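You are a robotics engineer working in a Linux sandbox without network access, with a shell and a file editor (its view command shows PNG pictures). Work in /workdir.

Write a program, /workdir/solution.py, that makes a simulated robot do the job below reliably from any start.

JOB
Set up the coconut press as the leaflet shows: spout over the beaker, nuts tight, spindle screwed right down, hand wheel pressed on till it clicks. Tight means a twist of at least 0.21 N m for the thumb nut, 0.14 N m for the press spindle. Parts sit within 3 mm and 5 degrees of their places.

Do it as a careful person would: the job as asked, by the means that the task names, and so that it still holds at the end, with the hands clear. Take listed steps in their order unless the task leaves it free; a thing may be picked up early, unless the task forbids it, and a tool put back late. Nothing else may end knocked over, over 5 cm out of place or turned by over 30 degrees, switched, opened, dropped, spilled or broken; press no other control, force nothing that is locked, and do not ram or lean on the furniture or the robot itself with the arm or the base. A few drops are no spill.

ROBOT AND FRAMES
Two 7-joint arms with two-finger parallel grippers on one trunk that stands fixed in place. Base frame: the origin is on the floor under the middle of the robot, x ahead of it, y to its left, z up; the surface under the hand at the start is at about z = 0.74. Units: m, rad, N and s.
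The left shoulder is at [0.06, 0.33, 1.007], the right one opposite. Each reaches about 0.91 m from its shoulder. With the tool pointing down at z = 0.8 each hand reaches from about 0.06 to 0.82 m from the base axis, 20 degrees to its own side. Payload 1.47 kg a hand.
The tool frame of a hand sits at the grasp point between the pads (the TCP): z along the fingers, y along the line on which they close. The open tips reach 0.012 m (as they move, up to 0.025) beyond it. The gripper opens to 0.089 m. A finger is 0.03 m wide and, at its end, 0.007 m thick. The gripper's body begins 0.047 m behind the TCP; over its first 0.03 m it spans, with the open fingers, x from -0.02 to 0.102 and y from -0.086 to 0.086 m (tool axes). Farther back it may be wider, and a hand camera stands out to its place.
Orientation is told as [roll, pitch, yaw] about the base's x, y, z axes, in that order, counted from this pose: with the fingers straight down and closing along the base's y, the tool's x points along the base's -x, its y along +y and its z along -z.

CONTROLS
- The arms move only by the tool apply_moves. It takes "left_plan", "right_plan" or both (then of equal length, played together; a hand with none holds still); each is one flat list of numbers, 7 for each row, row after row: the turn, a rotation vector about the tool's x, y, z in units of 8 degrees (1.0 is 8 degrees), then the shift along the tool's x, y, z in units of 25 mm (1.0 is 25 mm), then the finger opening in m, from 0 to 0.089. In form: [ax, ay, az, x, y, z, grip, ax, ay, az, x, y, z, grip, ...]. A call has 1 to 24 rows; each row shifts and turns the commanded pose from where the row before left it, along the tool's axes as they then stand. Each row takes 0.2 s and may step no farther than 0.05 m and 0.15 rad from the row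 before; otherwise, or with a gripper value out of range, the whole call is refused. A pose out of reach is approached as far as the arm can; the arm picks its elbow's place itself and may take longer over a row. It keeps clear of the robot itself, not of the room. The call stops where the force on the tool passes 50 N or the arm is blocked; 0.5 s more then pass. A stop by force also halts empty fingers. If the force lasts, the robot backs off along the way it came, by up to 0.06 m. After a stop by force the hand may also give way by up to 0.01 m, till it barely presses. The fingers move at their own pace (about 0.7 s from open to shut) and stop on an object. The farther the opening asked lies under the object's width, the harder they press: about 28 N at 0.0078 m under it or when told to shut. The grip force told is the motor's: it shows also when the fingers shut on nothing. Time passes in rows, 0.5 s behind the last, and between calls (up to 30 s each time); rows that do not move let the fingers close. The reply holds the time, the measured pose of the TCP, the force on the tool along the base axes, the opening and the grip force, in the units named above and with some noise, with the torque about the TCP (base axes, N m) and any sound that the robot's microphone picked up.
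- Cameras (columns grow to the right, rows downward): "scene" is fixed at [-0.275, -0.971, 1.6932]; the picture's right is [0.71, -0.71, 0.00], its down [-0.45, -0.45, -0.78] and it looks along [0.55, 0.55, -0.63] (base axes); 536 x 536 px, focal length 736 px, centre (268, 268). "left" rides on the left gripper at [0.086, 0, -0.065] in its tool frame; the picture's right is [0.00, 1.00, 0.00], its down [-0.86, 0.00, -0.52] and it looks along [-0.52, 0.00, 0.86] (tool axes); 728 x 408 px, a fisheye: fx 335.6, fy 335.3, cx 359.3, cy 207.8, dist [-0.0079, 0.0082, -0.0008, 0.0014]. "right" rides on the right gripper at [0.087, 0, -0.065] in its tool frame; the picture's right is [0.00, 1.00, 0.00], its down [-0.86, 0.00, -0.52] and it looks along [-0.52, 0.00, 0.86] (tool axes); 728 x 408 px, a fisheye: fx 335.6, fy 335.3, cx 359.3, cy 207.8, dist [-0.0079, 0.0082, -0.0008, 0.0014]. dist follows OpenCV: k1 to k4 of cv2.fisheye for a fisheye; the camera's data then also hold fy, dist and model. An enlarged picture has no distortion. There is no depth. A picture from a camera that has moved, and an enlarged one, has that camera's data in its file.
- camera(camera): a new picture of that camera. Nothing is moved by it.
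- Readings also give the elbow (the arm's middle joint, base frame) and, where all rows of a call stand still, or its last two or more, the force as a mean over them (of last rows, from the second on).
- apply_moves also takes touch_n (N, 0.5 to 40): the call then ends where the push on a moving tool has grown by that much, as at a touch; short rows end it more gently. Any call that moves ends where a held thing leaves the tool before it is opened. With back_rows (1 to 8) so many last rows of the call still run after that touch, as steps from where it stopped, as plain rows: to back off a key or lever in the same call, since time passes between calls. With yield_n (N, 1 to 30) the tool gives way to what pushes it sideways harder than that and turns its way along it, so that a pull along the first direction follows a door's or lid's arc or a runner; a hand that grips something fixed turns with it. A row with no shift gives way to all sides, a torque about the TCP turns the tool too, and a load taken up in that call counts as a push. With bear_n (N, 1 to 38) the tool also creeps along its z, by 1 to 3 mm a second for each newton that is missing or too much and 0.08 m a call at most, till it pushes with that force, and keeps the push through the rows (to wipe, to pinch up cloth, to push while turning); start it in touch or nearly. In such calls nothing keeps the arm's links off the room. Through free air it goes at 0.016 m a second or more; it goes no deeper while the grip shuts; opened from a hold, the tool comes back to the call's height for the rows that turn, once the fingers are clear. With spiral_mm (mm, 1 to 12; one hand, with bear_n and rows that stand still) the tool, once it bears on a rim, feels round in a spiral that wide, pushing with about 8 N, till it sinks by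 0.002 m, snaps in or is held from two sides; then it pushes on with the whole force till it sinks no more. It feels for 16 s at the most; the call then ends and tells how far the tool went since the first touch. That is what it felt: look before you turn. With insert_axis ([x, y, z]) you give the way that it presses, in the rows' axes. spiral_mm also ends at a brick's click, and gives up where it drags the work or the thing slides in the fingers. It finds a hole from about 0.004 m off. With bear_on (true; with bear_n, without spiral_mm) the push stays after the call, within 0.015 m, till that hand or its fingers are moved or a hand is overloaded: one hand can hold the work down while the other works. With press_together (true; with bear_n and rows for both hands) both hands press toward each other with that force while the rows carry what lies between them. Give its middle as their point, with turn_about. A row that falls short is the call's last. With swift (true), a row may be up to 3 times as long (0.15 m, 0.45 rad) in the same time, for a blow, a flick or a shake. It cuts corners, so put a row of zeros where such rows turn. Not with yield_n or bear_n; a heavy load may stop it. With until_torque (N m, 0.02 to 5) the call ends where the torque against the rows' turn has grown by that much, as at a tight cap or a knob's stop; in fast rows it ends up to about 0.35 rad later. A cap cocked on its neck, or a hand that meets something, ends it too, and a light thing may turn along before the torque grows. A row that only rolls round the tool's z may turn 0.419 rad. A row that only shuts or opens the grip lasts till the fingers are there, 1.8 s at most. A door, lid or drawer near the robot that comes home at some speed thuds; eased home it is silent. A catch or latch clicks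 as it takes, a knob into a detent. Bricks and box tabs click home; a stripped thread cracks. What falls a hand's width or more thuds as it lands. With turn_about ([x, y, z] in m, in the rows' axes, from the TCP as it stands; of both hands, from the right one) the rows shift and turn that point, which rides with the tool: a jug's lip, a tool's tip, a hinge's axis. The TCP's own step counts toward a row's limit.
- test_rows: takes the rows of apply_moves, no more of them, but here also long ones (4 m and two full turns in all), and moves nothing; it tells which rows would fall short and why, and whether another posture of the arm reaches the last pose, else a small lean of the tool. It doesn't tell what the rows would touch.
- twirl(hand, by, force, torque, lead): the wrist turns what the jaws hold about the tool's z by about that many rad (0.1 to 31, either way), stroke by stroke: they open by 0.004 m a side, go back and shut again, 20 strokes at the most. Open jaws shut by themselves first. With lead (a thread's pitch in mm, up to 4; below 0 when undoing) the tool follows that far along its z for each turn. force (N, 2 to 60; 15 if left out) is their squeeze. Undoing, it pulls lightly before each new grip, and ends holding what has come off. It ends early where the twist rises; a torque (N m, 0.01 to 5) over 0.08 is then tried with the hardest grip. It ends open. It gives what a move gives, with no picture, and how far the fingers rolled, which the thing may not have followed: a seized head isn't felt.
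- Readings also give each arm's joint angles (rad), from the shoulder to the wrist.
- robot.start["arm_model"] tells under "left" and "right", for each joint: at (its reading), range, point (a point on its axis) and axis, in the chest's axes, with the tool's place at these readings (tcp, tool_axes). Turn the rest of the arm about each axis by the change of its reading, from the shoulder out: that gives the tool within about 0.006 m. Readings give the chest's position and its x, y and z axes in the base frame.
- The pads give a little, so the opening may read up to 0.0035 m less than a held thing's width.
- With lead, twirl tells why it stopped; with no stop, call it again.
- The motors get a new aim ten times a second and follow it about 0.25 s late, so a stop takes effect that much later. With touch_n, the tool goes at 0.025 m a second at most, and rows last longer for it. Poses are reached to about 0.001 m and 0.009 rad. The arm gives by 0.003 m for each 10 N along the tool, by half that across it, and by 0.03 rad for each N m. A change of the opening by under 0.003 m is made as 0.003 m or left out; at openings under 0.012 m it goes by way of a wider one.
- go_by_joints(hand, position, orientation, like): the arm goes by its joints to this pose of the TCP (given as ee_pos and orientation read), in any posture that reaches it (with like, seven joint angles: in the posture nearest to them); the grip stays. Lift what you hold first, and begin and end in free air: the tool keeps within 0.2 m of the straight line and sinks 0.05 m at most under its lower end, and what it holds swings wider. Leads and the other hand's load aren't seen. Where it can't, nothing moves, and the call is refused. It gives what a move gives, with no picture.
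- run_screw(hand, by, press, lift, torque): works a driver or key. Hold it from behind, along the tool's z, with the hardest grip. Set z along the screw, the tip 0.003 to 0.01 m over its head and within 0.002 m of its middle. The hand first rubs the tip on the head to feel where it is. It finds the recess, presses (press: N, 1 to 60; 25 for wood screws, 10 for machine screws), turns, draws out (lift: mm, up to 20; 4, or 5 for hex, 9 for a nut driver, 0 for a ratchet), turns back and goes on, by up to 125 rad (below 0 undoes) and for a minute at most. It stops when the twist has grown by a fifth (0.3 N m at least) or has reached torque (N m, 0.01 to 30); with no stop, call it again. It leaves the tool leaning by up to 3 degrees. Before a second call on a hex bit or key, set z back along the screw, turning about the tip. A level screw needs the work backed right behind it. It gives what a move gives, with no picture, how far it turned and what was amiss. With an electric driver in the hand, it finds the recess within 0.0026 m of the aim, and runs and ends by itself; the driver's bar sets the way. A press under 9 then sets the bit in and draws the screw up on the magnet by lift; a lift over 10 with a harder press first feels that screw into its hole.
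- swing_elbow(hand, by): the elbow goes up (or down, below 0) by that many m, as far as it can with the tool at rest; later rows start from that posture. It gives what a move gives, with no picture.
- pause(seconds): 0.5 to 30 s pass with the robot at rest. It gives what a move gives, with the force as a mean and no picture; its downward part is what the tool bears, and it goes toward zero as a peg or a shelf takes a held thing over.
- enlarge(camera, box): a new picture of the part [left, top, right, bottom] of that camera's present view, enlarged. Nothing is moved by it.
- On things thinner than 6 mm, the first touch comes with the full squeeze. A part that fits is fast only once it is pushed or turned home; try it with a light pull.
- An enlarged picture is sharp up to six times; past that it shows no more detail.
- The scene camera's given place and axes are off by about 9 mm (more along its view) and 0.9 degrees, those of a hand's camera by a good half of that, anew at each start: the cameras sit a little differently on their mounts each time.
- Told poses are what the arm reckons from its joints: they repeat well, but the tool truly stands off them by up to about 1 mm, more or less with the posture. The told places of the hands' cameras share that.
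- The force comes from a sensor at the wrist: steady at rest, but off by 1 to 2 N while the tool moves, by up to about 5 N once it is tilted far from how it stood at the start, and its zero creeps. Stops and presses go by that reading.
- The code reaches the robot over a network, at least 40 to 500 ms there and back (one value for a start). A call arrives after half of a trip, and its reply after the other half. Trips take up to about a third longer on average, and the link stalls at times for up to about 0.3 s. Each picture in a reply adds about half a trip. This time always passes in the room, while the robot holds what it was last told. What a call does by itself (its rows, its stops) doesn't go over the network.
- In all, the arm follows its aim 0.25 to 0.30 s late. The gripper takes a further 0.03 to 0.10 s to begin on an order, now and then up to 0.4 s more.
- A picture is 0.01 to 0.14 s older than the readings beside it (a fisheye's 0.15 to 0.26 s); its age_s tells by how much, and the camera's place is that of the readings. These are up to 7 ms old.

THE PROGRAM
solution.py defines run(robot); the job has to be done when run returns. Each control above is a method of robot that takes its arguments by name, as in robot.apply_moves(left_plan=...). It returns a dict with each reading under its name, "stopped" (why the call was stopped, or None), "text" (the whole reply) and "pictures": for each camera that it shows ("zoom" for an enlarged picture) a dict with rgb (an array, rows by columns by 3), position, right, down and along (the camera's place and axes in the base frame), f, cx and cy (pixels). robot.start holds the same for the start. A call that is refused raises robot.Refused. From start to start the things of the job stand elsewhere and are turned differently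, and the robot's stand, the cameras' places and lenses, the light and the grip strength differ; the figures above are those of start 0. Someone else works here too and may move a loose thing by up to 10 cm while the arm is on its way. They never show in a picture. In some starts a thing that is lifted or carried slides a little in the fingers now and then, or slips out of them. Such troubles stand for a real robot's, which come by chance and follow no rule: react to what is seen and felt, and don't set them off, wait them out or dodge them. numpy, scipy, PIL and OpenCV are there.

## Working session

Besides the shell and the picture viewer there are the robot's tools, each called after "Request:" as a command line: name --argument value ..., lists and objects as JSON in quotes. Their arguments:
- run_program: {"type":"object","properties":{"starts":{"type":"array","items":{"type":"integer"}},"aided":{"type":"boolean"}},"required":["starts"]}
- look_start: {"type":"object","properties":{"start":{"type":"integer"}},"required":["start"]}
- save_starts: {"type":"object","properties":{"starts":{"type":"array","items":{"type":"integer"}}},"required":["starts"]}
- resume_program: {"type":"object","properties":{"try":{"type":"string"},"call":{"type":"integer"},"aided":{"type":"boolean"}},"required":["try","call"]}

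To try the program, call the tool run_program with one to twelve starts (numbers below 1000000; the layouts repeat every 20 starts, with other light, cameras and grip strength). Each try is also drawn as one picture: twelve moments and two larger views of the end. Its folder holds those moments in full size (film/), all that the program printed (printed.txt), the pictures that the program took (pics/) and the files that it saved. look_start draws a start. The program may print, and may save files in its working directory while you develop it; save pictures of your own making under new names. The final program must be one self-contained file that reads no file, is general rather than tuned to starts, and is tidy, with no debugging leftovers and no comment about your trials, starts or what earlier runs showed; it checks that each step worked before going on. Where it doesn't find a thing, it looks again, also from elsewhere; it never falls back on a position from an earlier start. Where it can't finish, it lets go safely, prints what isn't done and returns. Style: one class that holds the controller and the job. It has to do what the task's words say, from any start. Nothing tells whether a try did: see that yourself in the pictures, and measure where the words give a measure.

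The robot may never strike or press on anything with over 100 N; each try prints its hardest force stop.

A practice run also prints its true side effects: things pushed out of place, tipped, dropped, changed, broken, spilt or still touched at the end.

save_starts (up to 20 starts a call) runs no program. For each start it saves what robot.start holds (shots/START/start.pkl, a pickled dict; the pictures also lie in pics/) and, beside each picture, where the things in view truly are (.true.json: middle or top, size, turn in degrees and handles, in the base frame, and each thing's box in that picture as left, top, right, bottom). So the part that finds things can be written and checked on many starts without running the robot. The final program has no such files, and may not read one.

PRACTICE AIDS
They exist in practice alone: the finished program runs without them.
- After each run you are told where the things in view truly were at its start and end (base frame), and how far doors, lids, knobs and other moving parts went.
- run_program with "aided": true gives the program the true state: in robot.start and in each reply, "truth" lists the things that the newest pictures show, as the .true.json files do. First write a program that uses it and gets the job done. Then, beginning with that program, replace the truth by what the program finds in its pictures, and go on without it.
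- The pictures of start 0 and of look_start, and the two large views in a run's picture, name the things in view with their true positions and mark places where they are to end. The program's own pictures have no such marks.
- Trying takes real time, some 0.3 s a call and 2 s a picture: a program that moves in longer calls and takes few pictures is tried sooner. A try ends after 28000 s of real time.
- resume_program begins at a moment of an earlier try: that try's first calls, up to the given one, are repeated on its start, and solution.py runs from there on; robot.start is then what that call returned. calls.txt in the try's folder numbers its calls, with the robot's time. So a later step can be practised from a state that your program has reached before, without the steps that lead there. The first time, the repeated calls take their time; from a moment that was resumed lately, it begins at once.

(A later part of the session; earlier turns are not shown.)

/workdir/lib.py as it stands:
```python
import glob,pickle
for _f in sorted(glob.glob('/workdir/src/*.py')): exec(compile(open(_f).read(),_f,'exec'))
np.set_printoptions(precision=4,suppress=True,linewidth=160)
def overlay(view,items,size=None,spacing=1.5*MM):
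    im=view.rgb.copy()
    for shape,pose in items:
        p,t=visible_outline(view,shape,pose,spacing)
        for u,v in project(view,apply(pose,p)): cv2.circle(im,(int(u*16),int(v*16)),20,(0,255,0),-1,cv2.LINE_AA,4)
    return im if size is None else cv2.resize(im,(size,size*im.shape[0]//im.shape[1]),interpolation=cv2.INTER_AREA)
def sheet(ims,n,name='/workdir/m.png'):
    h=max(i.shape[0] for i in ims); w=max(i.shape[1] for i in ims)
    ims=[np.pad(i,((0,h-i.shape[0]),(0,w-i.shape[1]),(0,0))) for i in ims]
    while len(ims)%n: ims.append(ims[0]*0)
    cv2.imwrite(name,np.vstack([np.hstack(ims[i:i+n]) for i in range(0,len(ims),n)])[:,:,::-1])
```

```bash
cd /workdir && cat src/g_plan.py src/h_job.py
```

```text
    # ----------------------------------------------------------------------- planning

    def in_press(self, name, pose):
        return np.linalg.norm((pose - self.seat(name))[:3, 3]) < 0.015

    def best_spin(self, name, pose, hand, grasp):
        """The least strain with which a hand can hold a part at a pose, and the spin for it."""
        arm, part, seated = self.arms[hand], PARTS[name], self.in_press(name, pose)
        solids = self.solids(name, "basket" if name == "cake" and seated else None)
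        gap = grasp.release if seated else grasp.opening
        load, best = placed(shape_of(name)[:3], inverse(grasp.pose)), (np.inf, None)
        for spin in part.spins:
            tool = pose @ spin @ grasp.pose
            empty = [tool, tool @ shift(z=-0.035), *column(arm, backed_off(arm, tool))]
            laden = column(arm, raised(tool, part.free)) if seated else []
            worst = 0
            for index, stop in enumerate(empty + laden):
                if worst < best[0]:
                    worst = max(worst, strain(arm, stop, gap, solids, load * (index > len(empty))))
            if worst < best[0]:
                best = worst, spin
        return best

    def best_move(self, name, source, goal, known):
        """The easiest way for one hand to bring a part from one pose to another, if any."""
        def end(pose, hand, grasp):
            key = pose.tobytes(), hand, id(grasp)
            if key not in known:
                known[key] = self.best_spin(name, pose, hand, grasp)
            return known[key]

        best = SimpleNamespace(cost=np.inf)
        for grasp, hand in itertools.product(PARTS[name].grasps, HANDS):
            cost = grasp.cost + 0.1 * (hand != self.hand)
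            for pose in (goal, source) if self.in_press(name, goal) else (source, goal):
                cost += end(pose, hand, grasp)[0] if cost < best.cost else 0
            if cost < best.cost:
                best = SimpleNamespace(cost=cost, hand=hand, grasp=grasp, goal=goal,
                                       take=end(source, hand, grasp)[1],
                                       give=end(goal, hand, grasp)[1])
        return best

    def free_places(self, name, near):
        """Poses in which a part could rest on a bare part of the table, the handiest first."""
        spots = [standing(x, y) for x, y in GRID[:, ::12, ::12].reshape(2, -1).T
                 if cv2.pointPolygonTest(self.table, (x, y), False) > 0]
        room = distance_to(self.solids(name), np.array(spots)[:, :3, 3] + [0, 0, 5 * MM])
        room -= max(0.04, np.linalg.norm(edge_points(shape_of(name))[:, :2], axis=1).max())
        merits = [min(free, 0.05) - 0.1 * apart(spot, near) - 0.3 * abs(spot[0, 3] - 0.45)
                  for spot, free in zip(spots, room)]
        places = [spots[index] @ turn(z=yaw * DEG) for index in np.argsort(merits)[:-9:-1]
                  for yaw in range(0, 360, 45 if name in ("pan", "spindle") else 360)
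                  if room[index] > 5 * MM]
        return [lying(place) for place in places] if name == "spindle" else places

    def plan(self, name):
        """The next move of a part: to its seat, or to a place from which that is much easier."""
        source, seat, known = self.poses[name], self.seat(name), {}
        best = self.best_move(name, source, seat, known)
        least = best.cost - RELAY_COST
        for index, place in enumerate(self.free_places(name, source) if least > 1 else []):
            if index >= 16 and np.isfinite(least):
                break
            onward = self.best_move(name, place, seat, known)
            if onward.cost < least:
                move = self.best_move(name, source, place, known)
                if move.cost + onward.cost < least:
                    best, least = move, move.cost + onward.cost
        if np.isinf(least):
            raise Trouble(f"the {name} lies where no hand can take it")
        return best

    # ------------------------------------------------------------- picking and placing

    def pick(self, name, move):
        def aim():
            return self.poses[name] @ move.take @ grasp.pose

        grasp, seated = move.grasp, self.in_press(name, self.poses[name])
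        self.use(move.hand)
        self.set_grip(grasp.release if seated else grasp.opening)
        self.travel(backed_off(self.arm, aim()))
        self.measure(name, self.look_at(name), 10 * MM)
        if not self.move(aim() @ shift(z=-0.05), aim(), step=5 * MM, touch_n=TOUCH):
            if np.linalg.norm((self.tool - aim())[:3, 3]) > 2 * MM:
                raise Trouble(f"the fingers met something on their way to the {name}")
            self.go(raised(self.arm.aim, MM))
        self.measure(name, self.look_at(name))
        hold = inverse(grasp.pose)
        offset = (inverse(self.tool) @ aim())[:3, 3] * [1, 0, 1]
        self.set_grip(grasp.squeeze)
        self.load = SimpleNamespace(name=name, grasp=grasp, hold=shift(*offset) @ hold)
        del self.poses[name]
        self.go(raised(self.arm.aim, PARTS[name].free if seated else 5 * MM), step=5 * MM)
        if not seated:
            self.go(backed_off(self.arm, self.arm.aim), step=0.015)
        if not self.is_holding():
            raise Trouble(f"the {name} is not in the fingers")

    def is_holding(self):
        return (abs(self.reading("finger_gap") - self.load.grasp.width) < 3.5 * MM
                and self.reading("finger_force") > 1)

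    def sink(self, goal):
        """Lowers the load as long as it gives; returns how far above the goal it came to rest."""
        while True:
            before = self.tool[2, 3]
            free = self.move(raised(goal, -1.5 * MM), step=3 * MM, touch_n=TOUCH)
            if not self.is_holding():
                raise Trouble(f"the {self.load.name} slipped out")
            height = self.tool[2, 3] - goal[2, 3]
            if free or height < SEATED or before - self.tool[2, 3] < 1.5 * MM:
                return height
            goal = at_height(self.tool, goal[2, 3])

    def insert(self, name, move):
        """Brings the load down into its seat, feeling around where it comes to rest too high."""
        def aim():
            return self.seat(name) @ move.give @ inverse(self.load.hold)

        def take_aim(span):
            view = self.look(placed(shape_of(name), self.seat(name)) + self.carried(self.tool)
                             + placed(shape_of(part.parent), self.poses[part.parent]))
            self.measure_hold(view)
            spread = (2, 2, 2, 0, 0, 1) if lean(self.tool) > 40 * DEG else LEVEL
            self.measure(part.parent, view, span, spread)

        part = PARTS[name]
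        self.travel(column(self.arm, raised(aim(), part.free))[-1])
        take_aim(8 * MM)
        self.go(*column(self.arm, raised(aim(), part.free))[::-1], step=0.015)
        take_aim(2 * MM)
        self.go(raised(aim(), part.free))
        if name == "cake":
            return self.lower_cake(aim())
        height = self.sink(raised(aim(), 2 * MM * (name == "plate")))
        for offset in SEARCH:
            if height < SEATED:
                return
            self.go(raised(self.arm.aim, 3 * MM))
            self.measure_hold(self.look(self.carried(self.tool)))
            goal = shift(offset.real, offset.imag) @ aim()
            self.go(at_height(goal, self.arm.aim[2, 3]))
            height = self.sink(goal)
        self.go(raised(aim(), part.free))
        raise Trouble(f"the {name} doesn't go into its place")

    def lower_cake(self, goal):
        """Lowers the cake as deep into the basket as the fingers can open."""
        deepest = self.poses["basket"][2, 3] + 41.5 * MM + tip_reach(self.load.grasp.width)
        goal = at_height(goal, max(goal[2, 3], deepest))
        self.move(goal, step=4 * MM, touch_n=TOUCH)
        if self.tool[2, 3] - goal[2, 3] > 6 * MM:
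            raise Trouble("the cake doesn't go into the basket")

    def release(self):
        """Opens the fingers and draws them back."""
        load, self.load = self.load, None
        self.poses[load.name] = self.tool @ load.hold
        self.set_grip(load.grasp.release)
        self.withdraw()

    def withdraw(self):
        self.go(self.arm.aim @ shift(z=-0.03), backed_off(self.arm, self.arm.aim), step=8 * MM)

    def lay_down(self, place):
        """Puts the load on a bare place on the table."""
        self.travel(backed_off(self.arm, place @ inverse(self.load.hold)))
        goal = place @ inverse(self.load.hold)
        self.move(raised(goal, 0.02), raised(goal, -MM), step=4 * MM, touch_n=TOUCH)
        self.release()

    def free_hand(self):
        """After a trouble: puts down what the hand still holds and gets clear."""
        if self.load and self.is_holding():
            name, grasp = self.load.name, self.load.grasp
            self.go(*column(self.arm, self.arm.aim), step=0.015)
            for place in self.free_places(name, self.tool):
                cost, spin = self.best_spin(name, place, self.hand, grasp)
                if np.isfinite(cost):
                    return self.lay_down(place @ spin)
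            raise Trouble(f"there is no room to put the {name} down")
        if self.load:
            return self.release()
        self.withdraw()

    def press_home(self):
        """Pushes the held wheel down, harder each time, till it clicks."""
        for force in (14, 22, 30, 36, 40):
            if self.state.get("heard"):
                break
            self.move(raised(self.arm.aim, -0.018), step=MM, touch_n=force)
        if not self.state.get("heard"):
            raise Trouble("the wheel doesn't click")

    def place(self, name):
        """Brings a part into its seat, looking for it anew whenever something goes wrong."""
        lost = name == "spindle"
        for _ in range(ATTEMPTS):
            if lost:
                self.find_again(name)
            move, lost = self.plan(name), True
            try:
                self.pick(name, move)
                if not self.in_press(name, move.goal):
                    self.lay_down(move.goal @ move.give)
                    continue
                self.insert(name, move)
                if name == "wheel":
                    self.press_home()
                self.release()
                if self.is_seated(name):
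                    return
                lost = False
            except Trouble as trouble:
                print(f"Trying again: {trouble}.")
                self.free_hand()
        raise Trouble(f"the {name} could not be put in its place")

    # ----------------------------------------------------------------------- screwing

    def plan_strokes(self, name):
        """The hand, grasp, first yaw and length of the longest free stroke around a thread."""
        thread, centre = PARTS[name].thread, shift(*self.poses[name][:3, 3])
        solids, best = self.solids(name), SimpleNamespace(merit=0)
        for grasp, hand in itertools.product(thread.grasps, HANDS):
            arm = self.arms[hand]
            yaws = bearing(arm, centre[:3, 3]) + np.arange(135, -136, -15) * DEG
            strains = [max(strain(arm, raised(centre, z) @ turn(z=yaw) @ grasp.pose,
                                  grasp.release, solids) for z in (0.02, -thread.travel))
                       for yaw in yaws]
            for first, last in itertools.combinations(range(len(yaws)), 2):
                cost = max(strains[first:last + 1]) + 3 * grasp.cost + 0.3 * (hand != self.hand)
                if (last - first) / (3 + cost) > best.merit:
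                    best = SimpleNamespace(merit=(last - first) / (3 + cost), hand=hand,
                                           grasp=grasp, yaw=yaws[first],
                                           angle=yaws[first] - yaws[last])
        if not best.merit:
            raise Trouble(f"no hand can turn the {name}")
        return best

    def twist(self, grasp, angle, pitch=0.0, **options):
        """Turns the hand clockwise about the gripped part's axis, following a thread's pitch."""
        row = 0.14 if lean(grasp.pose) > DEG else 0.3 if pitch else 0.4
        axis = self.arm.aim @ inverse(grasp.pose)
        angles = np.linspace(0, angle, int(np.ceil(abs(angle) / row)) + 2)[1:]
        return self.follow([axis @ standing(0, 0, -pitch * by / (2 * np.pi), -by) @ grasp.pose
                            for by in angles], **options)

    def torque_about(self, name):
        lever = (self.tool - self.poses[name])[:3, 3]
        return (self.reading("moment") + np.cross(lever, self.reading("force")))[2]

    def tighten(self, name, strokes, unloaded):
        """Turns on in small steps and tells whether the twist got well over the one asked."""
        thread, torques = PARTS[name].thread, [0, 0]
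        for _ in range(min(14, int(strokes.angle / 0.08))):
            self.twist(strokes.grasp, 0.08, thread.pitch / 2)
            torques.append(self.torque_about(name) - unloaded)
            if np.mean(torques[-3:]) > 1.35 * thread.torque:
                break
        return sorted(torques)[-2] > 1.15 * thread.torque

    def screw(self, name):
        """Turns a part down its thread, stroke by stroke, till it is tight."""
        def first_grip():
            x, y, z = *self.poses[name][:2, 3], top - min(sunk, thread.travel)
            return standing(x, y, z, strokes.yaw) @ grasp.pose

        thread, strokes = PARTS[name].thread, self.plan_strokes(name)
        grasp, top, sunk, stiff = strokes.grasp, self.seat(name)[2, 3], 0.0, False
        advance = thread.pitch * strokes.angle / (2 * np.pi)
        self.use(strokes.hand)
        self.set_grip(grasp.opening)
        self.travel(backed_off(self.arm, first_grip()))
        self.measure(name, self.look_at(name))
        if not self.move(first_grip() @ shift(z=-0.035), first_grip(), step=5 * MM, touch_n=TOUCH):
            raise Trouble(f"the fingers met something on their way to the {name}")
        self.measure(name, self.look_at(name))
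        while sunk < 1.5 * thread.travel + 4 * advance:
            self.go(first_grip())
            unloaded, start = self.torque_about(name), self.arm.aim
            self.set_grip(grasp.squeeze)
            if stiff and self.tighten(name, strokes, unloaded):
                self.set_grip(grasp.opening)
                self.withdraw()
                if self.is_seated(name, thread.travel):
                    return
                raise Trouble(f"the {name} is tight but not down")
            stiff = not stiff and not self.twist(grasp, strokes.angle, thread.pitch,
                                                 until_torque=0.6 * thread.torque)
            sunk += advance
            self.set_grip(grasp.release)
            rolls = [split_pose(self.arm, pose)[5] for pose in (self.arm.aim, start)]
            self.twist(grasp, rolls[0] - rolls[1])
        raise Trouble(f"the {name} doesn't get tight")

    # ------------------------------------------------------------------------ the job

    def get_ready(self):
        for self.hand in reversed(HANDS):
            self.follow([at_height(self.tool, z) for z in np.linspace(self.tool[2, 3], REST_Z, 6)])
            self.straighten()
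        for x in SURVEY_LINES[:-1]:
            try:
                return self.take_stock(x)
            except Trouble as trouble:
                print(f"Looking again: {trouble}.")
        self.take_stock(SURVEY_LINES[-1])

    def set_up(self):
        try:
            self.get_ready()
            for name, part in PARTS.items():
                self.place(name)
                if part.thread:
                    self.screw(name)
                self.fitted.append(name)
            print("The press is set up.")
        except (Trouble, self.robot.Refused) as trouble:
            missing = ", ".join(name for name in PARTS if name not in self.fitted)
            print(f"Stopped: {trouble}. Not done: {missing}.")
            self.free_hand()
        self.rest()


def run(robot):
    CoconutPress(robot).set_up()
```

```bash
cd /workdir && cat src/c_vision.py
```

```text
# ------------------------------------------------------------------------------- pictures

def camera_pose(picture):
    pose = shift(*picture["position"])
    axes = np.column_stack([picture["right"], picture["down"], picture["along"]])
    pose[:3, :3] = Rotation.from_matrix(axes).as_matrix()
    return pose


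def find_edges(rgb):
    """A picture's gradients and, for each pixel, the nearest edge's distance and direction."""
    smooth = 100 * np.log(cv2.GaussianBlur(np.float32(rgb), (0, 0), 1.0) + 40)
    gx, gy = (cv2.Sobel(smooth, cv2.CV_32F, *order, scale=1 / 8) for order in ((1, 0), (0, 1)))
    size = np.hypot(gx, gy).max(2)
    floor = max(0.55, 2.2 * np.percentile(size[size > 1e-3], 35))
    thin = cv2.Canny(np.int16(gx * 100), np.int16(gy * 100), 100 * floor, 190 * floor,
                     L2gradient=True)
    direction = ((gx + 1j * gy) ** 2).sum(2)
    direction /= np.abs(direction) + 1e-9
    gap, nearest = ndimage.distance_transform_edt(thin == 0, return_indices=True)
    return SimpleNamespace(gx=gx, gy=gy, floor=floor, gap=np.float32(gap),
                           direction=direction[tuple(nearest)])


def make_view(picture, pose, blockers=()):
    """A picture with its lens, its camera's pose and the solids known to be in front of it."""
    fisheye = picture.get("model") == "fisheye"
    return SimpleNamespace(
        rgb=np.asarray(picture["rgb"]), edges=find_edges(picture["rgb"]),
        pose=pose, blockers=list(blockers),
        focal=np.array([picture["f"], picture.get("fy", picture["f"])]),
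        centre=np.array([picture["cx"], picture["cy"]]) - 0.5,
        distortion=np.asarray(picture["dist"]) if fisheye else None)


def behind(views, solids):
    return [SimpleNamespace(**{**vars(view), "blockers": view.blockers + solids})
            for view in views]


def project(view, points):
    local = (np.asarray(points) - view.pose[:3, 3]) @ view.pose[:3, :3]
    if view.distortion is None:
        flat = local[..., :2] / np.maximum(local[..., 2:], 1e-4)
    else:
        radius = np.linalg.norm(local[..., :2], axis=-1, keepdims=True) + 1e-12
        angle = np.arctan2(radius, local[..., 2:])
        bent = angle * np.polyval([*view.distortion[::-1], 1], angle ** 2)
        flat = local[..., :2] / radius * bent
    return flat * view.focal + view.centre


def on_plane(view, pixels, z):
    """Where the rays of pixels meet a level plane, as complex numbers x + iy."""
    flat = (pixels - view.centre) / view.focal
    ahead = np.ones(len(flat))
    if view.distortion is not None:
        bent = np.linalg.norm(flat, axis=1) + 1e-9
        ahead = bent / np.tan(bent / np.polyval([*view.distortion[::-1], 1], bent ** 2))
    rays, eye = np.c_[flat, ahead] @ view.pose[:3, :3].T, view.pose[:3, 3]
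    return (eye + rays * (z - eye[2]) / np.minimum(rays[:, 2:], -1e-3)) @ [1, 1j, 0]


def in_picture(view, pixels, margin=3):
    size = np.array(view.rgb.shape[1::-1])
    return ((pixels >= margin) & (pixels <= size - 1 - margin)).all(-1)


def sample(image, pixels):
    grid = np.asarray(pixels, np.float32).reshape(len(pixels), -1, 2)
    values = cv2.remap(image, grid, None, cv2.INTER_LINEAR, borderMode=cv2.BORDER_REPLICATE)
    return values.reshape(*np.shape(pixels)[:-1], *image.shape[2:])


def visible_outline(view, shape, pose, spacing):
    """The points and directions of a part's outline that the view shows, in the part's frame."""
    eye = view.pose[:3, 3]
    own_eye = apply(inverse(pose), eye)
    points, tangents = outline([solid for solid in shape if solid.drawn], own_eye, spacing)
    world = apply(pose, points)
    keep = in_picture(view, project(view, world)) & ~hidden_by(shape, points, own_eye)
    keep[keep] = ~hidden_by(view.blockers, world[keep], eye)
    return points[keep], tangents[keep]


def project_outline(view, poses, points, tangents):
    """Pixels and unit normals (as complex numbers) of an outline, for one pose or many."""
    axes, origin = np.swapaxes(poses[..., :3, :3], -1, -2), poses[..., None, :3, 3]
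    pixels = project(view, points @ axes + origin)
    along = project(view, (points + 0.1 * MM * tangents) @ axes + origin) - pixels
    normals = along[..., 1] - 1j * along[..., 0]
    return pixels, normals / (np.abs(normals) + 1e-12)


def pixel_size(view, pose):
    """The length that a pixel spans at a pose."""
    local = apply(inverse(view.pose), pose[:3, 3])
    depth = local[2] if view.distortion is None else np.linalg.norm(local)
    return max(depth, 0.02) / view.focal[0]


def edge_support(view, poses, points, tangents, tolerance):
    """For each pose, how many points of an outline lie on edges that run the same way."""
    edges = view.edges
    width, scores = max(1.0, tolerance / pixel_size(view, poses[len(poses) // 2])), []
    for chunk in np.array_split(poses, 1 + len(poses) * len(points) // 200000):
        pixels, normals = project_outline(view, chunk, points, tangents)
        inside = in_picture(view, pixels)
        column, row = np.moveaxis(np.rint(pixels * inside[..., None]).astype(int), -1, 0)
        aligned = (edges.direction[row, column] * np.conj(normals) ** 2).real
        near = np.exp(-0.5 * (edges.gap[row, column] / width) ** 2)
        scores.append((aligned * aligned * aligned * near * inside).sum(1))
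    return np.concatenate(scores)


def match(views, shape, poses, tolerance, spacing=2.5 * MM):
    """For each of some neighbouring poses, the share of the outline that lies on edges."""
    poses = np.asarray(poses)
    middle, support, total = poses[len(poses) // 2], np.zeros(len(poses)), 0.02 / spacing
    weights = np.array([pixel_size(view, middle) for view in views]) ** -4.0
    for view, weight in zip(views, weights / weights.max(initial=0)):
        points, tangents = visible_outline(view, shape, middle, spacing)
        support += weight * edge_support(view, poses, points, tangents, tolerance)
        total += weight * len(points)
    return support / total


def edge_offsets(view, pixels, normals, reach):
    """How far along its normal each pixel is from the likeliest edge; NaN where none is."""
    edges = view.edges
    steps = np.arange(-np.ceil(reach) - 1, np.ceil(reach) + 1.1, 0.5)
    unit = np.c_[normals.real, normals.imag]
    probes = pixels[:, None] + steps[:, None] * unit[:, None]
    gx, gy = sample(edges.gx, probes), sample(edges.gy, probes)
    nx, ny = unit.T[:, :, None, None]
    across = ndimage.gaussian_filter1d(np.linalg.norm(gx * nx + gy * ny, axis=2), 1.0, axis=1)
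    along = np.linalg.norm(gx * ny - gy * nx, axis=2)[:, 1:-1]
    before, here, after = across[:, :-2], across[:, 1:-1], across[:, 2:]
    peaks = (here > before) & (here >= after) & (here > 1.5 * edges.floor) & (here > 1.5 * along)
    merit = peaks * here ** 0.3 * np.exp(-(steps[1:-1] / reach) ** 2)
    best = np.arange(len(pixels)), merit.argmax(1)
    bend = np.minimum((before - 2 * here + after)[best], -1e-9)
    offsets = steps[1:-1][best[1]] + 0.25 * (before - after)[best] / bend
    return np.where(merit[best] > 0, offsets, np.nan)


def align(views, shape, poses_for, spread, reaches, start=0.0):
    """The parameters that lay a shape's outline on the edges of all views.

    poses_for turns parameters into the shape's pose in each view; spread says how far each
    parameter may be expected to lie from zero; reaches are the search widths, round by round.
    """
    spread = np.asarray(spread, float)
    values = start / spread
    for reach in reaches:
        poses = poses_for(values * spread)
        varied = [poses_for((values + 0.01 * step) * spread) for step in np.eye(len(spread))]
        slopes, misses, widths = [], [], []
        for index, (view, pose) in enumerate(zip(views, poses)):
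            points, tangents = visible_outline(view, shape, pose, 2.5 * pixel_size(view, pose))
            if len(points) == 0:
                continue
            pixels, normals = project_outline(view, pose, points, tangents)
            width = max(1.5, reach / pixel_size(view, pose))
            offsets = edge_offsets(view, pixels, normals, width)
            found = np.isfinite(offsets)
            moved = np.array([project(view, apply(other[index], points)) for other in varied])
            slope = ((moved - pixels) * np.c_[normals.real, normals.imag]).sum(2).T / 0.01
            slopes.append(slope[found])
            misses.append(offsets[found])
            widths.append(np.full(found.sum(), width))
        if not slopes:
            break
        slope, miss, width = np.vstack(slopes), np.concatenate(misses), np.concatenate(widths)
        change = np.zeros(len(spread))
        for _ in range(6):
            weight = 1 / (width ** 2 + (3 * (miss - slope @ change)) ** 2)
            change = np.linalg.solve(slope.T * weight @ slope + np.eye(len(spread)),
                                     slope.T * weight @ miss - values)
        values += change
    return values * spread


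def best_nearby(views, shape, guesses, span, step):
    """The best of some guesses, each tried at every step within a span around it."""
    count = round(span / step)
    offsets = np.array([shift(x * step, y * step) for x, y in
                        itertools.product(range(-count, count + 1), repeat=2)])
    poses = [offsets @ guess for guess in guesses]
    scores = [match(views, shape, some, 0.6 * step, max(step, 2.5 * MM)) for some in poses]
    return np.concatenate(poses)[np.argmax(scores)]


def settle(views, shape, pose, spread, reach=3 * MM):
    """A pose fitted to the edges, and its score; spread is in mm and degrees, in base axes."""
    centre = shift(*(pose @ shape[0].frame)[:3, 3])
    free = np.flatnonzero(spread)

    def poses_for(values):
        step = np.zeros(6)
        step[free] = values
        return [centre @ nudge(step) @ inverse(centre) @ pose] * max(1, len(views))

    spread = (np.array(spread) * np.repeat([MM, DEG], 3))[free]
    fitted = poses_for(align(views, shape, poses_for, spread, np.geomspace(reach, 0.6 * MM, 6)))[0]
    return fitted, match(views, shape, [fitted], 0.7 * MM)[0]


def settle_in_hand(view, shape, tool, hold):
    """A held part's pose in the tool frame, and its score: it may have slid and swivelled."""
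    pads = shift(z=15 * MM)

    def poses_for(values):
        return [tool @ pads @ nudge(values[:6]) @ inverse(pads) @ hold @ turn(z=values[6])]

    def fit(start):
        spread = [5 * MM, 1 * MM, 5 * MM, 0.01, 0.1, 0.01, 0.02]
        pose = poses_for(align([view], shape, poses_for, spread,
                               np.geomspace(2.5 * MM, 0.5 * MM, 7), start))[0]
        return inverse(tool) @ pose, match([view], shape, [pose], 0.7 * MM)[0]

    slides = np.array([[x * MM, 0, z * MM, 0, pitch * DEG, 0, 0] for x in range(-8, 9, 2)
                       for z in range(-12, 13, 2) for pitch in range(-15, 16, 3)])
    scores = match([view], shape, [poses_for(slide)[0] for slide in slides], 1.2 * MM)
    kept, slid = fit(np.zeros(7)), fit(slides[scores.argmax()])
    return slid if slid[1] > 1.08 * kept[1] else kept


def calibrate(views, base):
    """A hand camera's offset from its told pose, and the base's pose, from views all round it."""
    spread = np.array([5 * MM, 5 * MM, 0.02, *[4 * MM] * 3, *[0.008] * 3])
    shape = SHAPES["base"]

    def poses_for(values):
        return [view.pose @ inverse(view.pose @ nudge(values[3:])) @ base
                @ standing(*values[:2], 0, values[2]) for view in views]

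    def score(values):
        return np.mean([match([view], shape, [pose], 0.7 * MM)
                        for view, pose in zip(views, poses_for(values))])

    def misses(values):
        offsets = (poses_for(values * spread) - seen)[:, :3, 3]
        return np.r_[(offsets / [MM, MM, 6 * MM]).ravel(), values]

    heights = [raised(base, z * MM) for z in (-10, 0, 10)]
    seen = np.array([best_nearby([view], shape, heights, 20 * MM, 2 * MM) for view in views])
    rough = least_squares(misses, np.zeros(9)).x * spread
    fits = [align(views, shape, poses_for, spread, np.geomspace(reach, 0.6 * MM, 8), rough)
            for reach in (2.5 * MM, 5 * MM)]
    best = max(fits, key=score)
    return nudge(best[3:]), base @ standing(*best[:2], 0, best[2]), score(best)


# -------------------------------------------------------------------------- finding parts

CELL = 0.003
GRID = np.mgrid[0.18:0.95:CELL, -0.78:0.78:CELL]
COLOURS = {
    "red": lambda hue, rich, light: (np.cos(hue - 2 * DEG) > 0.96) & (rich > 0.38),
    "teal": lambda hue, rich, light: (np.cos(hue - 180 * DEG) > 0.8) & (rich > 0.35),
    "brass": lambda hue, rich, light: (np.cos(hue - 45 * DEG) > 0.92) & (rich > 0.28),
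    "black": lambda hue, rich, light: (light < 0.6) & (rich < 0.45),
    "pale": lambda hue, rich, light: (light > 0.6) & (rich < 0.35),
}
PAINT = {"bar": "red", "beaker": "teal", "nut": "brass", "wheel": "black", "cake": "pale"}
YAWS = {"pan": range(0, 360, 6), "holder": range(0, 90, 6), "dish": range(0, 90, 3),
        "bar": (-2, 0, 2)}
LEVEL = (3, 3, 0, 0, 0, 3)


def least_score(name):
    """The share of a thing's outline that a close view must show; some have faint edges."""
    return {"cake": 0.15, "spindle": 0.17}.get(name, 0.3)


def colour_mask(view, colour):
    smooth = cv2.GaussianBlur(np.float32(view.rgb), (0, 0), 1.0) + 3
    hue, rich, light = cv2.split(cv2.cvtColor(smooth, cv2.COLOR_RGB2HSV))
    return np.float32(COLOURS[colour](hue * DEG, rich, light / np.percentile(light, 75)))


def silhouette(view, solids):
    mask = np.zeros(view.rgb.shape[:2], np.uint8)
    for solid in solids:
        pixels = project(view, edge_points([solid]))
        if in_picture(view, pixels).any():
            cv2.fillConvexPoly(mask, cv2.convexHull(np.int32(pixels.clip(-5000, 5000))), 1)
    return mask


def showing(views, pose):
    """The three nearest of the views that have a place in their picture."""
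    views = [view for view in views if in_picture(view, project(view, pose[:3, 3]))]
    return sorted(views, key=lambda view: pixel_size(view, pose))[:3]


def table_map(views, images, height):
    """The views' images, laid on the grid at a height above the table and blended."""
    points = np.c_[GRID[0].ravel(), GRID[1].ravel(), np.full(GRID[0].size, TABLE_Z + height)]
    total, weights = 0, 0.02
    for view, image in zip(views, images):
        eye, pixels = view.pose[:3, 3], project(view, points).reshape(*GRID[0].shape, 2)
        steep = ((eye[2] - TABLE_Z) / np.linalg.norm(points - eye, axis=1)) ** 8
        free = sample(cv2.dilate(silhouette(view, view.blockers), np.ones((5, 5))), pixels) == 0
        weight = steep.reshape(free.shape) * in_picture(view, pixels) * free
        total, weights = total + weight * sample(image, pixels), weights + weight
    return np.float32(total / weights)


def peaks_of(scores, count):
    cells = np.argwhere((scores == ndimage.maximum_filter(scores, 9)) & (scores > 1e-3))
    return sorted(map(tuple, cells), key=lambda cell: -scores[cell])[:count]


def patches_like(table, shape, yaws, count):
    """The poses at which a map is high within a shape's level section and low around it."""
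    offsets = np.mgrid[-55:56, -55:56, 0:1].reshape(3, -1).T * CELL
    scores = []
    for yaw in yaws:
        beyond = distance_to(placed(shape, turn(z=yaw * DEG)), offsets).reshape(111, 111)
        inside, border = beyond < 0, (beyond > CELL) & (beyond < 0.02)
        scores.append(cv2.filter2D(table, -1, inside / inside.sum() - border / border.sum(),
                                   borderType=cv2.BORDER_CONSTANT))
    best = np.argmax(scores, 0)
    return [standing(GRID[0][cell], GRID[1][cell], yaw=yaws[best[cell]] * DEG)
            for cell in peaks_of(np.max(scores, 0), count)]


def red_slabs(views, slab, count):
    """Likely poses, but for half turns, of a red box that lies on the table."""
    red = table_map(views, [colour_mask(view, "red") for view in views], 2 * slab.half[2])
    return patches_like(red, placed([slab], inverse(slab.frame)), range(0, 180, 3), count)


def lying(place, height=11.5, tilt=81):
    """The pose of the spindle with its middle at a height over a place on the table."""
    return place @ shift(z=height * MM) @ turn(y=tilt * DEG) @ shift(z=-36.5 * MM)


def glittering_spots(views, count):
    """Likely places of the lying spindle: it is full of fine detail, unlike the table."""
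    detail = []
    for view in views:
        edges = view.edges
        bend = cv2.Sobel(edges.gx.mean(2), -1, 1, 0) + cv2.Sobel(edges.gy.mean(2), -1, 0, 1)
        blur = MM * view.focal[0] / (view.pose[2, 3] - TABLE_Z)
        sharp = cv2.GaussianBlur(np.float32(np.abs(bend) > 8 * edges.floor), (0, 0), blur)
        detail.append(np.minimum(1.5 * sharp, 1))
    busy = table_map(views, detail, 12 * MM)
    long_lines = np.maximum(*[cv2.morphologyEx(cv2.dilate(busy, None), cv2.MORPH_OPEN,
                                               np.ones(size)) for size in ((1, 35), (35, 1))])
    plain = placed([*SHAPES["spindle"][:2], tube(7, 0, 43)], lying(np.eye(4), 0, 90))
    return patches_like(np.maximum(busy - long_lines, 0), plain, range(0, 360, 10), count)


def ring_centres(views, shape, height, count):
    """Likely poses of a round part: every edge votes for the centres of the rims it may be on."""
    votes = np.zeros(GRID[0].shape)
    for view in views:
        rows, columns = np.nonzero((view.edges.gap == 0) & (silhouette(view, view.blockers) == 0))
        along = 1j * np.sqrt(view.edges.direction[rows, columns])
        pixels = np.c_[columns, rows]
        for solid in [solid for solid in shape[:2] if solid.round and solid.drawn]:
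            z = TABLE_Z + height + solid.frame[2, 3] + solid.half[2] - solid.bevel / 2
            points = on_plane(view, pixels, z)
            steps = on_plane(view, pixels + np.c_[along.real, along.imag], z) - points + 1e-12
            for radius, side in itertools.product(
                    {solid.half[0] - solid.bevel / 2, solid.bore} - {0}, (1j, -1j)):
                centres = points + side * radius * steps / np.abs(steps)
                cells = np.rint((np.c_[centres.real, centres.imag] - GRID[:, 0, 0]) / CELL)
                cells = cells[((cells >= 0) & (cells < votes.shape)).all(1)]
                np.add.at(votes, tuple(cells.astype(int).T), 1)
    around = ndimage.gaussian_filter(votes, 4)
    scores = (ndimage.gaussian_filter(votes, 0.8) - around) / np.sqrt(around + 1)
    return [standing(GRID[0][cell], GRID[1][cell], TABLE_Z + height)
            for cell in peaks_of(scores, count)]


def find_base(views):
    """The base's pose and score: the red foot gives its place, the edges its quarter turn."""
    found = [(None, 0)]
    for slab in red_slabs(views, FOOT[0], 1):
        guesses = [slab @ turn(z=(quarter + slight) * DEG) @ shift(y=-FOOT[0].frame[1, 3])
                   for quarter in (0, 90, 180, 270) for slight in (-3, 0, 3)]
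        near = showing(views, slab)
        pose = best_nearby(near, SHAPES["base"], guesses, 12 * MM, 4 * MM)
        found.append(settle(near, SHAPES["base"], pose, LEVEL, 5 * MM))
    return found[-1]


def find_leaflet(views):
    """The pose of the leaflet's board, which faces the robot from the back of the table."""
    points, tangents = outline(SHAPES["leaflet"], np.zeros(3), 25 * MM)

    def best(poses):
        support = sum(edge_support(view, np.array(poses), points, tangents, 3 * MM)
                      for view in views)
        return poses[support.argmax()]

    rough = best([standing(x, y, yaw=yaw * DEG) for x in np.arange(0.5, 0.9, 0.006)
                  for y in np.arange(-0.3, 0.31, 0.1) for yaw in np.arange(-24, 25, 1.5)])
    return best([rough @ standing(x * MM, y * MM, 0, yaw * DEG) for y in range(-300, 301, 4)
                 for x in (-4, 0, 4) for yaw in (-1, 0, 1)])


def find_standing(views, what):
    """The pose and score of the likeliest thing of a kind that stands on the table."""
    shape, found = SHAPES[what], [(None, 0)]
    guesses = (red_slabs(views, shape[1], 2) if what == "bar" else
               ring_centres(views, shape, 4 * MM * (what == "cake"), 6))
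    for guess in guesses:
        near = showing(views, guess)
        if not near or distance_to(near[0].blockers, apply(guess, [[0, 0, 8 * MM]])) < 8 * MM:
            continue
        turned = [guess @ turn(z=yaw * DEG) for yaw in YAWS.get(what, [0])]
        pose, score = settle(near, shape, best_nearby(near, shape, turned, 4 * MM, 2 * MM), LEVEL)
        if what in PAINT:
            area = silhouette(near[0], placed(shape, pose))
            score *= min(1, 0.4 + 2 * cv2.mean(colour_mask(near[0], PAINT[what]), area)[0])
        found.append((pose, score))
    return max(found, key=lambda fit: fit[1])


def find_spindle(views):
    """The lying spindle's pose and score in enlarged views; either end may lie on something."""
    shape, found = SHAPES["spindle"], [(None, 0)]
    for spot, flip, propped in itertools.product(
            glittering_spots(views, 1), (0, 180), ((), (16, 74), (13.5, 88))):
        guesses = [lying(spot @ turn(z=(flip + yaw) * DEG), *propped) for yaw in range(-9, 10, 3)]
        if propped and clearance(placed(shape, guesses[3]), views[0].blockers) > 8 * MM:
            continue
        pose = best_nearby(views, shape, guesses, 8 * MM, MM)
        pose, score = settle(views, shape, pose, LEVEL, 1.5 * MM)
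        if not propped or clearance(placed(shape, raised(pose, -3 * MM)), views[0].blockers) < -MM:
            found.append((pose, score))
    return max(found, key=lambda fit: fit[1])
```

```bash
cd /workdir && cat dev_log.py tp.py tv.py short.sh mont.py
```

```text
import pickle,time,traceback
np.set_printoptions(precision=1,suppress=True,linewidth=200)
T0=time.time(); LOG=open('log.txt','w'); TRUTH={}; SNAP={}
def say(*a): print(*a,file=LOG,flush=True)
CENTRE={'base':(0,-.0313,.098),'pan':(0,-.015,.013),'beaker':(0,0,.0205),'basket':(0,0,.031),'cake':(0,0,.024),'plate':(0,0,.019),'bar':(0,0,.0105),'nut':(0,0,.008),'spindle':(0,0,.0365),'wheel':(0,0,.016),'holder':(0,0,.015)}
def terr(name,pose):
    T=[t for t in TRUTH.get('now',[]) if t['name'].split()[-1]==kind(name)]
    if not T or kind(name) not in CENTRE: return f'at {(pose[:3,3]-[0,0,.74])*1000} lean {lean(pose)/DEG:.1f}'
    c=apply(pose,CENTRE[kind(name)]); t=min(T,key=lambda t:np.linalg.norm(c-t['centre']))
    y=f" yaw {wrap(heading(pose)-t['yaw']*DEG)/DEG:.1f}" if name in('pan','base') else ''
    return f"err {(c-t['centre'])*1000} lean {lean(pose)/DEG:.1f}/{t['tilt']}{y} true {t['centre']}"
class Spy:
    def __init__(s,robot): s.r=robot; s.start=robot.start; s.Refused=robot.Refused; s.n=0; s.t=0
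    def __getattr__(s,name):
        def call(**k):
            r=getattr(s.r,name)(**k); s.n+=1; s.t=r.get('time_s',s.t)
            h=k.get('hand') or ('left' if 'left_plan' in k else 'right' if 'right_plan' in k else None)
            o={a:(round(b,3) if isinstance(b,float) else b) for a,b in k.items() if a not in('left_plan','right_plan','hand','like','position','orientation')}
            if h:
                x={a:b for a,b in r.items() if not a.startswith(('left','right','chest','text','pictures','truth','time_s','stopped ')) and b is not None}
                say(f"  #{s.n} t{s.t:.0f} {name[:5]} {h[0]} {o or ''} p",np.array(r[h+'_ee_pos'])*1000-[0,0,740],'o',r[h+'_orientation'],'F',r[h+'_force'],'M',r[h+'_moment'],'g',round(r[h+'_finger_gap']*1000,1),r[h+'_finger_force'],'J',np.array(r[h+'_joint angles']),x or '')
            elif name!='pause':
                say(f"  #{s.n} {name} {o}"); TRUTH['now']=r.get('truth') or []
                j=s.job; SNAP[s.n]=dict(hand=j.hand,tool=j.tool,gap=float(j.reading('finger_gap')),poses=dict(j.poses),load=j.load and SimpleNamespace(**vars(j.load)),corr={h:j.arms[h].correction for h in HANDS},truth=TRUTH['now'],table=j.table,fitted=list(j.fitted))
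            return r
        return call
def traced(fn,before=None,after=None):
    def call(j,*a,**k):
        if before: say(f'#{j.robot.n} t{j.robot.t:.0f}/{time.time()-T0:.0f} >',fn.__name__,before(j,*a,**k))
        t=time.process_time()
        try: r=fn(j,*a,**k)
        except Trouble as e:
            say(f'#{j.robot.n} !!',fn.__name__,e); raise
        if after: say(f'#{j.robot.n} <',fn.__name__,after(j,r,*a,**k),f'({time.process_time()-t:.1f}s)')
        return r
    setattr(CoconutPress,fn.__name__,call)
C_=CoconutPress
for f_ in (C_.place,C_.screw,C_.find_again): traced(f_,lambda j,n,*a,**k:n)
traced(C_.free_hand,lambda j:'')
traced(C_.take_stock,lambda j,x:x)
traced(C_.calibrate_camera,None,lambda j,r:f"{j.hand} {r[:3,3]*1000} {rotation_vector(r)*1000} "+terr('base',j.poses['base']))
traced(C_.measure,None,lambda j,r,n,*a,**k:f'{n} {r:.2f} '+terr(n,j.poses[n]))
traced(C_.measure_hold,None,lambda j,r,*a:f"{j.load.name} {r:.2f} slid {(j.load.hold-inverse(j.load.grasp.pose))[:3,3]*1000} {rotation_vector(j.load.hold@j.load.grasp.pose)/DEG} "+terr(j.load.name,j.tool@j.load.hold))
traced(C_.is_seated,None,lambda j,r,n,*a:f"{n} {r} off {(j.poses[n]-j.seat(n))[:3,3]*1000} {FITS[-2:]} "+terr(n,j.poses[n]))
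traced(C_.inspect_spindle,None,lambda j,r,*a:f"{r} {FITS[-2:]} "+terr('spindle',j.poses['spindle']))
traced(C_.plan,None,lambda j,r,n:f"{n} {r.hand} grasp {[g is r.grasp for g in PARTS[n].grasps].index(True)} cost {r.cost:.2f} take {heading(r.take)/DEG:.0f} give {heading(r.give)/DEG:.0f} {'' if j.in_press(n,r.goal) else 'RELAY '+str(r.goal[:3,3]*1000)}")
traced(C_.plan_strokes,None,lambda j,r,n:f"{n} {r.hand} pitch {lean(r.grasp.pose)/DEG:.0f} angle {r.angle:.1f}")
traced(C_.sink,None,lambda j,r,*a:f'{r*1000:.1f}')
traced(C_.tighten,None,lambda j,r,*a:f'{r}')
FITS=[]
def settle(*a,_f=settle,**k):
    p,s=_f(*a,**k); FITS.append(f'{s:.2f} z{p[2,3]*1000-740:.1f} l{lean(p)/DEG:.1f}'); return p,s
def calibrate(*a,_f=calibrate):
    r=_f(*a); say('calib score',round(r[2],3)); return r
def run(robot):
    spy=Spy(robot); spy.job=j=CoconutPress(spy)
    try: j.set_up()
    except Exception: say(traceback.format_exc()); print(traceback.format_exc()[-400:])
    pickle.dump(SNAP,open('snap.pkl','wb'))
from tv import *
import sys,tr
s0=pickle.load(open('shots/1/start.pkl','rb'))
for k in K[int(sys.argv[1])::2]:
    d=load(k); T=true_poses(d['truth']); j=CoconutPress(SimpleNamespace(start=s0))
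    T['first nut']=T.pop('nut1'); T['second nut']=T.pop('nut2')
    Y={2:40,12:154,32:154,17:158,37:158,35:169,38:-27}
    if k in Y:
        c=T['spindle']@shift(z=.0365); T['spindle']=lying(standing(*c[:2,3],yaw=Y[k]*DEG),c[2,3]*1000-740,lean(c)/DEG)
    j.poses={n:p for n,p in T.items() if kind(n) in SHAPES}
    j.table=cv2.convexHull(np.float32([p[:2,3] for p in j.poses.values()]))
    o=f'{k}: '
    for n,p in PARTS.items():
        for it in range(3):
            t=time.time()
            try: r=j.plan(n)
            except Trouble as e: o+=f' [{n} FAIL]'; break
            o+=f" {kind(n)[:4]} {r.hand[0]}{[g is r.grasp for g in p.grasps].index(True)} {r.cost:.1f}({time.time()-t:.0f}s)"; j.hand=r.hand
            j.poses[n]=r.goal
            if j.in_press(n,r.goal): break
            o+='RELAY'
        j.poses[n]=j.seat(n)
        if p.thread:
            t=time.time(); r=j.plan_strokes(n); o+=f" [{r.hand[0]} {lean(r.grasp.pose)/DEG:.0f} {r.angle:.1f} {time.time()-t:.0f}s]"; j.hand=r.hand
            j.poses[n]=raised(j.seat(n),-p.thread.travel)
    print(o,flush=True)
from lib import *
import time
def load(k):
    d=pickle.load(open(f'runs/{"006" if k<20 else "024"}_start{k}/log.pkl','rb')); return d
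def views_of(d,tag,corr=None,cam=None):
    return [make_view(l['pic'],camera_pose(l['pic'])@(corr[l['cam']] if corr else np.eye(4)),placed(fingers(OPEN),l['tool'])) for l in d['log'] if l['tag']==tag and cam in(None,l['cam'])]
def true_poses(T):
    P={}
    for t in T:
        n=t['name'].split()[-1]; x,y,z=t['centre']; a=t['yaw']*DEG
        if n=='nut': n='nut2' if 'nut1' in P else 'nut1'
        p=standing(x,y,t['foot_top_z'][0],a)
        if n=='base': p=p@shift(y=.0313)
        if n=='pan': p=p@shift(y=.015)
        if n=='leaflet': p=p@turn(z=np.pi/2)@shift(x=-.0965)
        if n=='spindle': p=standing(x,y,z,a-np.pi)@turn(y=t['tilt']*DEG)@shift(z=-.0365)
        P[n]=p
    return P
def err(p,q): return np.round(np.r_[(p-q)[:3,3]*1000,wrap(heading(p)-heading(q))/DEG],1)
K1=(0,2,3,5,9,12,16,17); K2=(20,24,26,27,28,30,31,32,35,37,38); K=K1+K2
#!/bin/bash
sed 's/stopped in row \([0-9]*\) ([a-z]* hand): the force on the tool changed by as much as was asked[^}]*/touch \1/; s/.size.: [^]]*], //' "$@" | grep -v " enlarge "
import sys
from PIL import Image
# usage: mont.py size cols files...
size=int(sys.argv[1]); n=int(sys.argv[2]); fs=sys.argv[3:]
ims=[Image.open(f).convert('RGB') for f in fs]
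ims=[i.resize((size,size*i.height//i.width),Image.LANCZOS) for i in ims]
w=max(i.width for i in ims); h=max(i.height for i in ims)
W=Image.new('RGB',(w*n,h*((len(ims)+n-1)//n)))
for i,m in enumerate(ims): W.paste(m,(w*(i%n),h*(i//n)))
W.save('/workdir/m.png')
```

```bash
cd /workdir && python3 - <<'E'
s=open('lib.py').read()
s=s.replace("for _f in sorted(glob.glob('/workdir/src/*.py')): exec(compile(open(_f).read(),_f,'exec'))","import os\n_p=f'/tmp/all_{os.getpid()}.py'; open(_p,'w').write(''.join(open(_f).read() for _f in sorted(glob.glob('/workdir/src/*.py'))))\nexec(compile(open(_p).read(),_p,'exec'))")
open('lib.py','w').write(s)
E
export OMP_NUM_THREADS=1; (timeout 500 python3 tp.py 0 > o0 2>&1 & timeout 500 python3 tp.py 1 > o1 2>&1; wait); cat o0 o1
```

```text
0:  beak l2 1.5(6s) pan l0 0.9(1s) bask l0 0.6(6s) cake l0 1.2(2s) plat r2 1.5(7s) bar r0 0.7(0s) nut r2 1.2(5s) [r 0 4.7 5s] nut r2 1.1(4s) [r 0 4.7 4s] spin r5 3.6(5s)RELAY spin r0 0.8(2s) [r 0 4.7 3s] whee r0 0.7(2s)
3:  beak l0 1.3(7s) pan r1 1.5(2s) bask l0 0.7(8s) cake l0 1.2(2s) plat r0 0.8(5s) bar r0 0.9(0s) nut r0 1.0(5s) [r 0 4.7 4s] nut r1 1.3(5s) [r 0 4.7 5s] spin l0 1.2(2s) [r 0 4.7 3s] whee r2 1.2(5s)
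9:  beak l2 1.4(8s) pan l1 0.8(1s) bask l0 1.0(9s) cake l0 1.0(1s) plat l0 0.5(3s) bar r0 0.9(0s) nut r0 1.1(6s) [r 0 4.7 4s] nut r2 1.2(6s) [r 0 4.7 4s] spin r0 0.9(2s) [r 0 4.7 3s] whee r0 1.0(3s)
16:  beak r0 1.0(4s) [pan FAIL] bask l1 0.7(6s) cake l0 0.9(2s) plat l0 0.7(3s) bar r3 1.9(1s) nut r2 1.6(6s) [l 20 2.6 5s] nut r0 1.2(5s) [r 0 4.7 4s] spin r1 2.5(8s)RELAY spin r0 0.8(2s) [l 0 4.7 3s] whee r1 1.4(5s)
20:  beak l2 1.5(6s) pan l0 0.9(1s) bask l0 0.6(6s) cake l0 1.2(2s) plat r2 1.5(7s) bar r0 0.7(0s) nut r2 1.2(5s) [r 0 4.7 5s] nut r2 1.2(5s) [r 0 4.7 4s] spin r5 3.6(5s)RELAY spin r0 0.8(2s) [r 0 4.7 3s] whee r0 0.7(2s)
26:  beak l0 1.0(5s) pan l0 1.2(2s) bask l1 0.6(5s) cake l0 1.2(2s) plat r0 1.1(9s) bar r0 0.6(0s) nut r2 1.1(5s) [r 0 4.7 4s] nut r2 1.2(5s) [r 0 4.7 5s] spin r5 3.9(8s)RELAY spin r0 0.7(2s) [r 0 4.7 4s] whee r0 0.6(2s)
28:  beak r0 1.2(6s) pan l0 1.0(2s) bask l0 0.6(3s) cake l0 1.1(2s) plat l0 1.0(7s) bar r0 0.8(1s) nut r2 1.2(6s) [r 0 4.7 5s] nut r2 1.3(5s) [r 0 4.7 4s] spin r0 1.3(2s) [r 0 4.7 3s] whee r0 0.9(4s)
31:  beak r0 1.1(4s) pan l0 1.2(2s) bask l1 0.5(4s) cake l0 1.1(2s) plat r0 0.6(4s) [bar FAIL] nut r2 1.2(7s) [r 0 4.7 4s] nut r2 1.4(6s) [r 0 4.7 5s] spin r0 1.3(2s) [r 0 4.7 4s] whee r0 0.8(4s)
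35:  beak l0 1.3(8s) pan l0 1.0(2s) bask l0 0.5(4s) cake l0 1.1(1s) plat l0 0.7(3s) bar r0 1.0(1s) nut r2 1.2(7s) [r 0 4.7 5s] nut r2 1.4(7s) [r 0 4.7 4s] spin r4 3.7(7s)RELAY spin r0 0.9(3s) [r 0 4.7 4s] whee r0 0.8(3s)
2:  beak r0 1.2(8s) pan l5 1.1(8s)RELAY pan l1 1.0(1s) bask l0 0.7(5s) cake l0 1.1(2s) plat r0 1.3(7s) bar r0 0.6(0s) nut l0 0.8(2s) [l 0 4.7 4s] nut r2 1.3(5s) [r 0 4.7 4s] spin l0 1.4(1s) [l 0 4.7 3s] whee r0 1.0(3s)
5:  beak l0 1.1(5s) pan l2 1.3(6s)RELAY pan l1 0.8(1s) bask l1 0.5(3s) cake l0 1.1(1s) plat l0 0.7(3s) bar r1 1.5(1s) nut l0 0.8(3s) [l 0 4.7 5s] nut r2 1.3(4s) [r 0 4.7 3s] spin r0 0.9(1s) [l 0 4.7 3s] whee r1 1.5(3s)
12:  beak l2 1.3(7s) pan l0 0.8(1s) bask l1 0.6(3s) cake l0 1.1(1s) plat l0 0.7(3s) bar r0 0.8(0s) nut r2 1.3(6s) [r 0 4.7 5s] nut r2 1.2(3s) [r 0 4.7 4s] spin r4 3.8(7s)RELAY spin r0 0.9(1s) [r 0 4.7 3s] whee r0 0.8(2s)
17:  beak r0 1.3(7s) pan l0 1.2(2s) bask l0 0.6(3s) cake r0 1.1(2s) plat l0 1.0(7s) bar r0 0.7(0s) nut r2 1.7(5s) [r 0 4.7 4s] nut r0 1.0(3s) [r 0 4.7 4s] spin l0 1.5(2s) [l 0 4.7 3s] whee r0 0.8(2s)
24:  beak r0 1.0(5s) pan l1 0.9(2s) bask l0 0.6(6s) cake l0 1.1(2s) plat r0 0.9(5s) bar r0 0.9(0s) nut r2 1.2(7s) [r 0 4.7 4s] nut r2 1.2(4s) [r 0 4.7 4s] spin r1 2.3(4s)RELAY spin r0 0.6(2s) [r 0 4.7 3s] whee r0 0.8(3s)
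27:  beak l2 1.3(9s) pan l0 0.9(1s) bask l1 0.6(3s) cake l0 1.3(2s) plat l0 1.1(9s) bar r0 1.3(1s) nut l0 0.8(3s) [l 0 4.7 5s] nut l0 1.2(6s) [l 0 4.7 4s] spin r0 1.1(2s) [r 0 4.7 3s] whee l0 1.4(6s)
30:  beak l0 0.9(5s) pan l5 0.9(10s)RELAY pan l0 0.7(1s) bask l1 0.7(7s) cake l0 1.1(2s) plat r0 1.0(5s) bar r0 1.0(1s) nut r2 1.5(6s) [l 0 4.7 4s] nut r0 1.2(5s) [r 0 4.7 4s] spin r0 0.8(2s) [r 0 4.7 3s] whee r0 0.8(3s)
32:  beak l2 1.3(7s) pan l0 0.8(1s) bask l1 0.6(3s) cake l0 1.1(1s) plat l0 0.7(3s) bar r0 0.8(0s) nut r2 1.3(6s) [r 0 4.7 4s] nut r2 1.2(3s) [r 0 4.7 4s] spin r4 3.8(7s)RELAY spin r0 0.9(2s) [r 0 4.7 3s] whee r0 0.8(2s)
37:  beak r0 1.3(7s) pan l0 1.2(2s) bask l0 0.6(3s) cake r0 1.1(2s) plat l0 1.0(7s) bar r0 0.7(0s) nut r2 1.7(5s) [r 0 4.7 4s] nut r0 1.0(3s) [r 0 4.7 4s] spin l0 1.5(2s) [l 0 4.7 3s] whee r0 0.8(2s)
```

```bash
cd /workdir && cat > mk.sh <<'E'
#!/bin/bash
cd /workdir; cat src/*.py dev_log.py > solution.py; python3 -m py_compile solution.py && awk 'length>100{print FILENAME": "FNR" long"}' src/*.py
E
chmod +x mk.sh; ./mk.sh; wc solution.py
```

```text
 1568  8340 73770 solution.py
```

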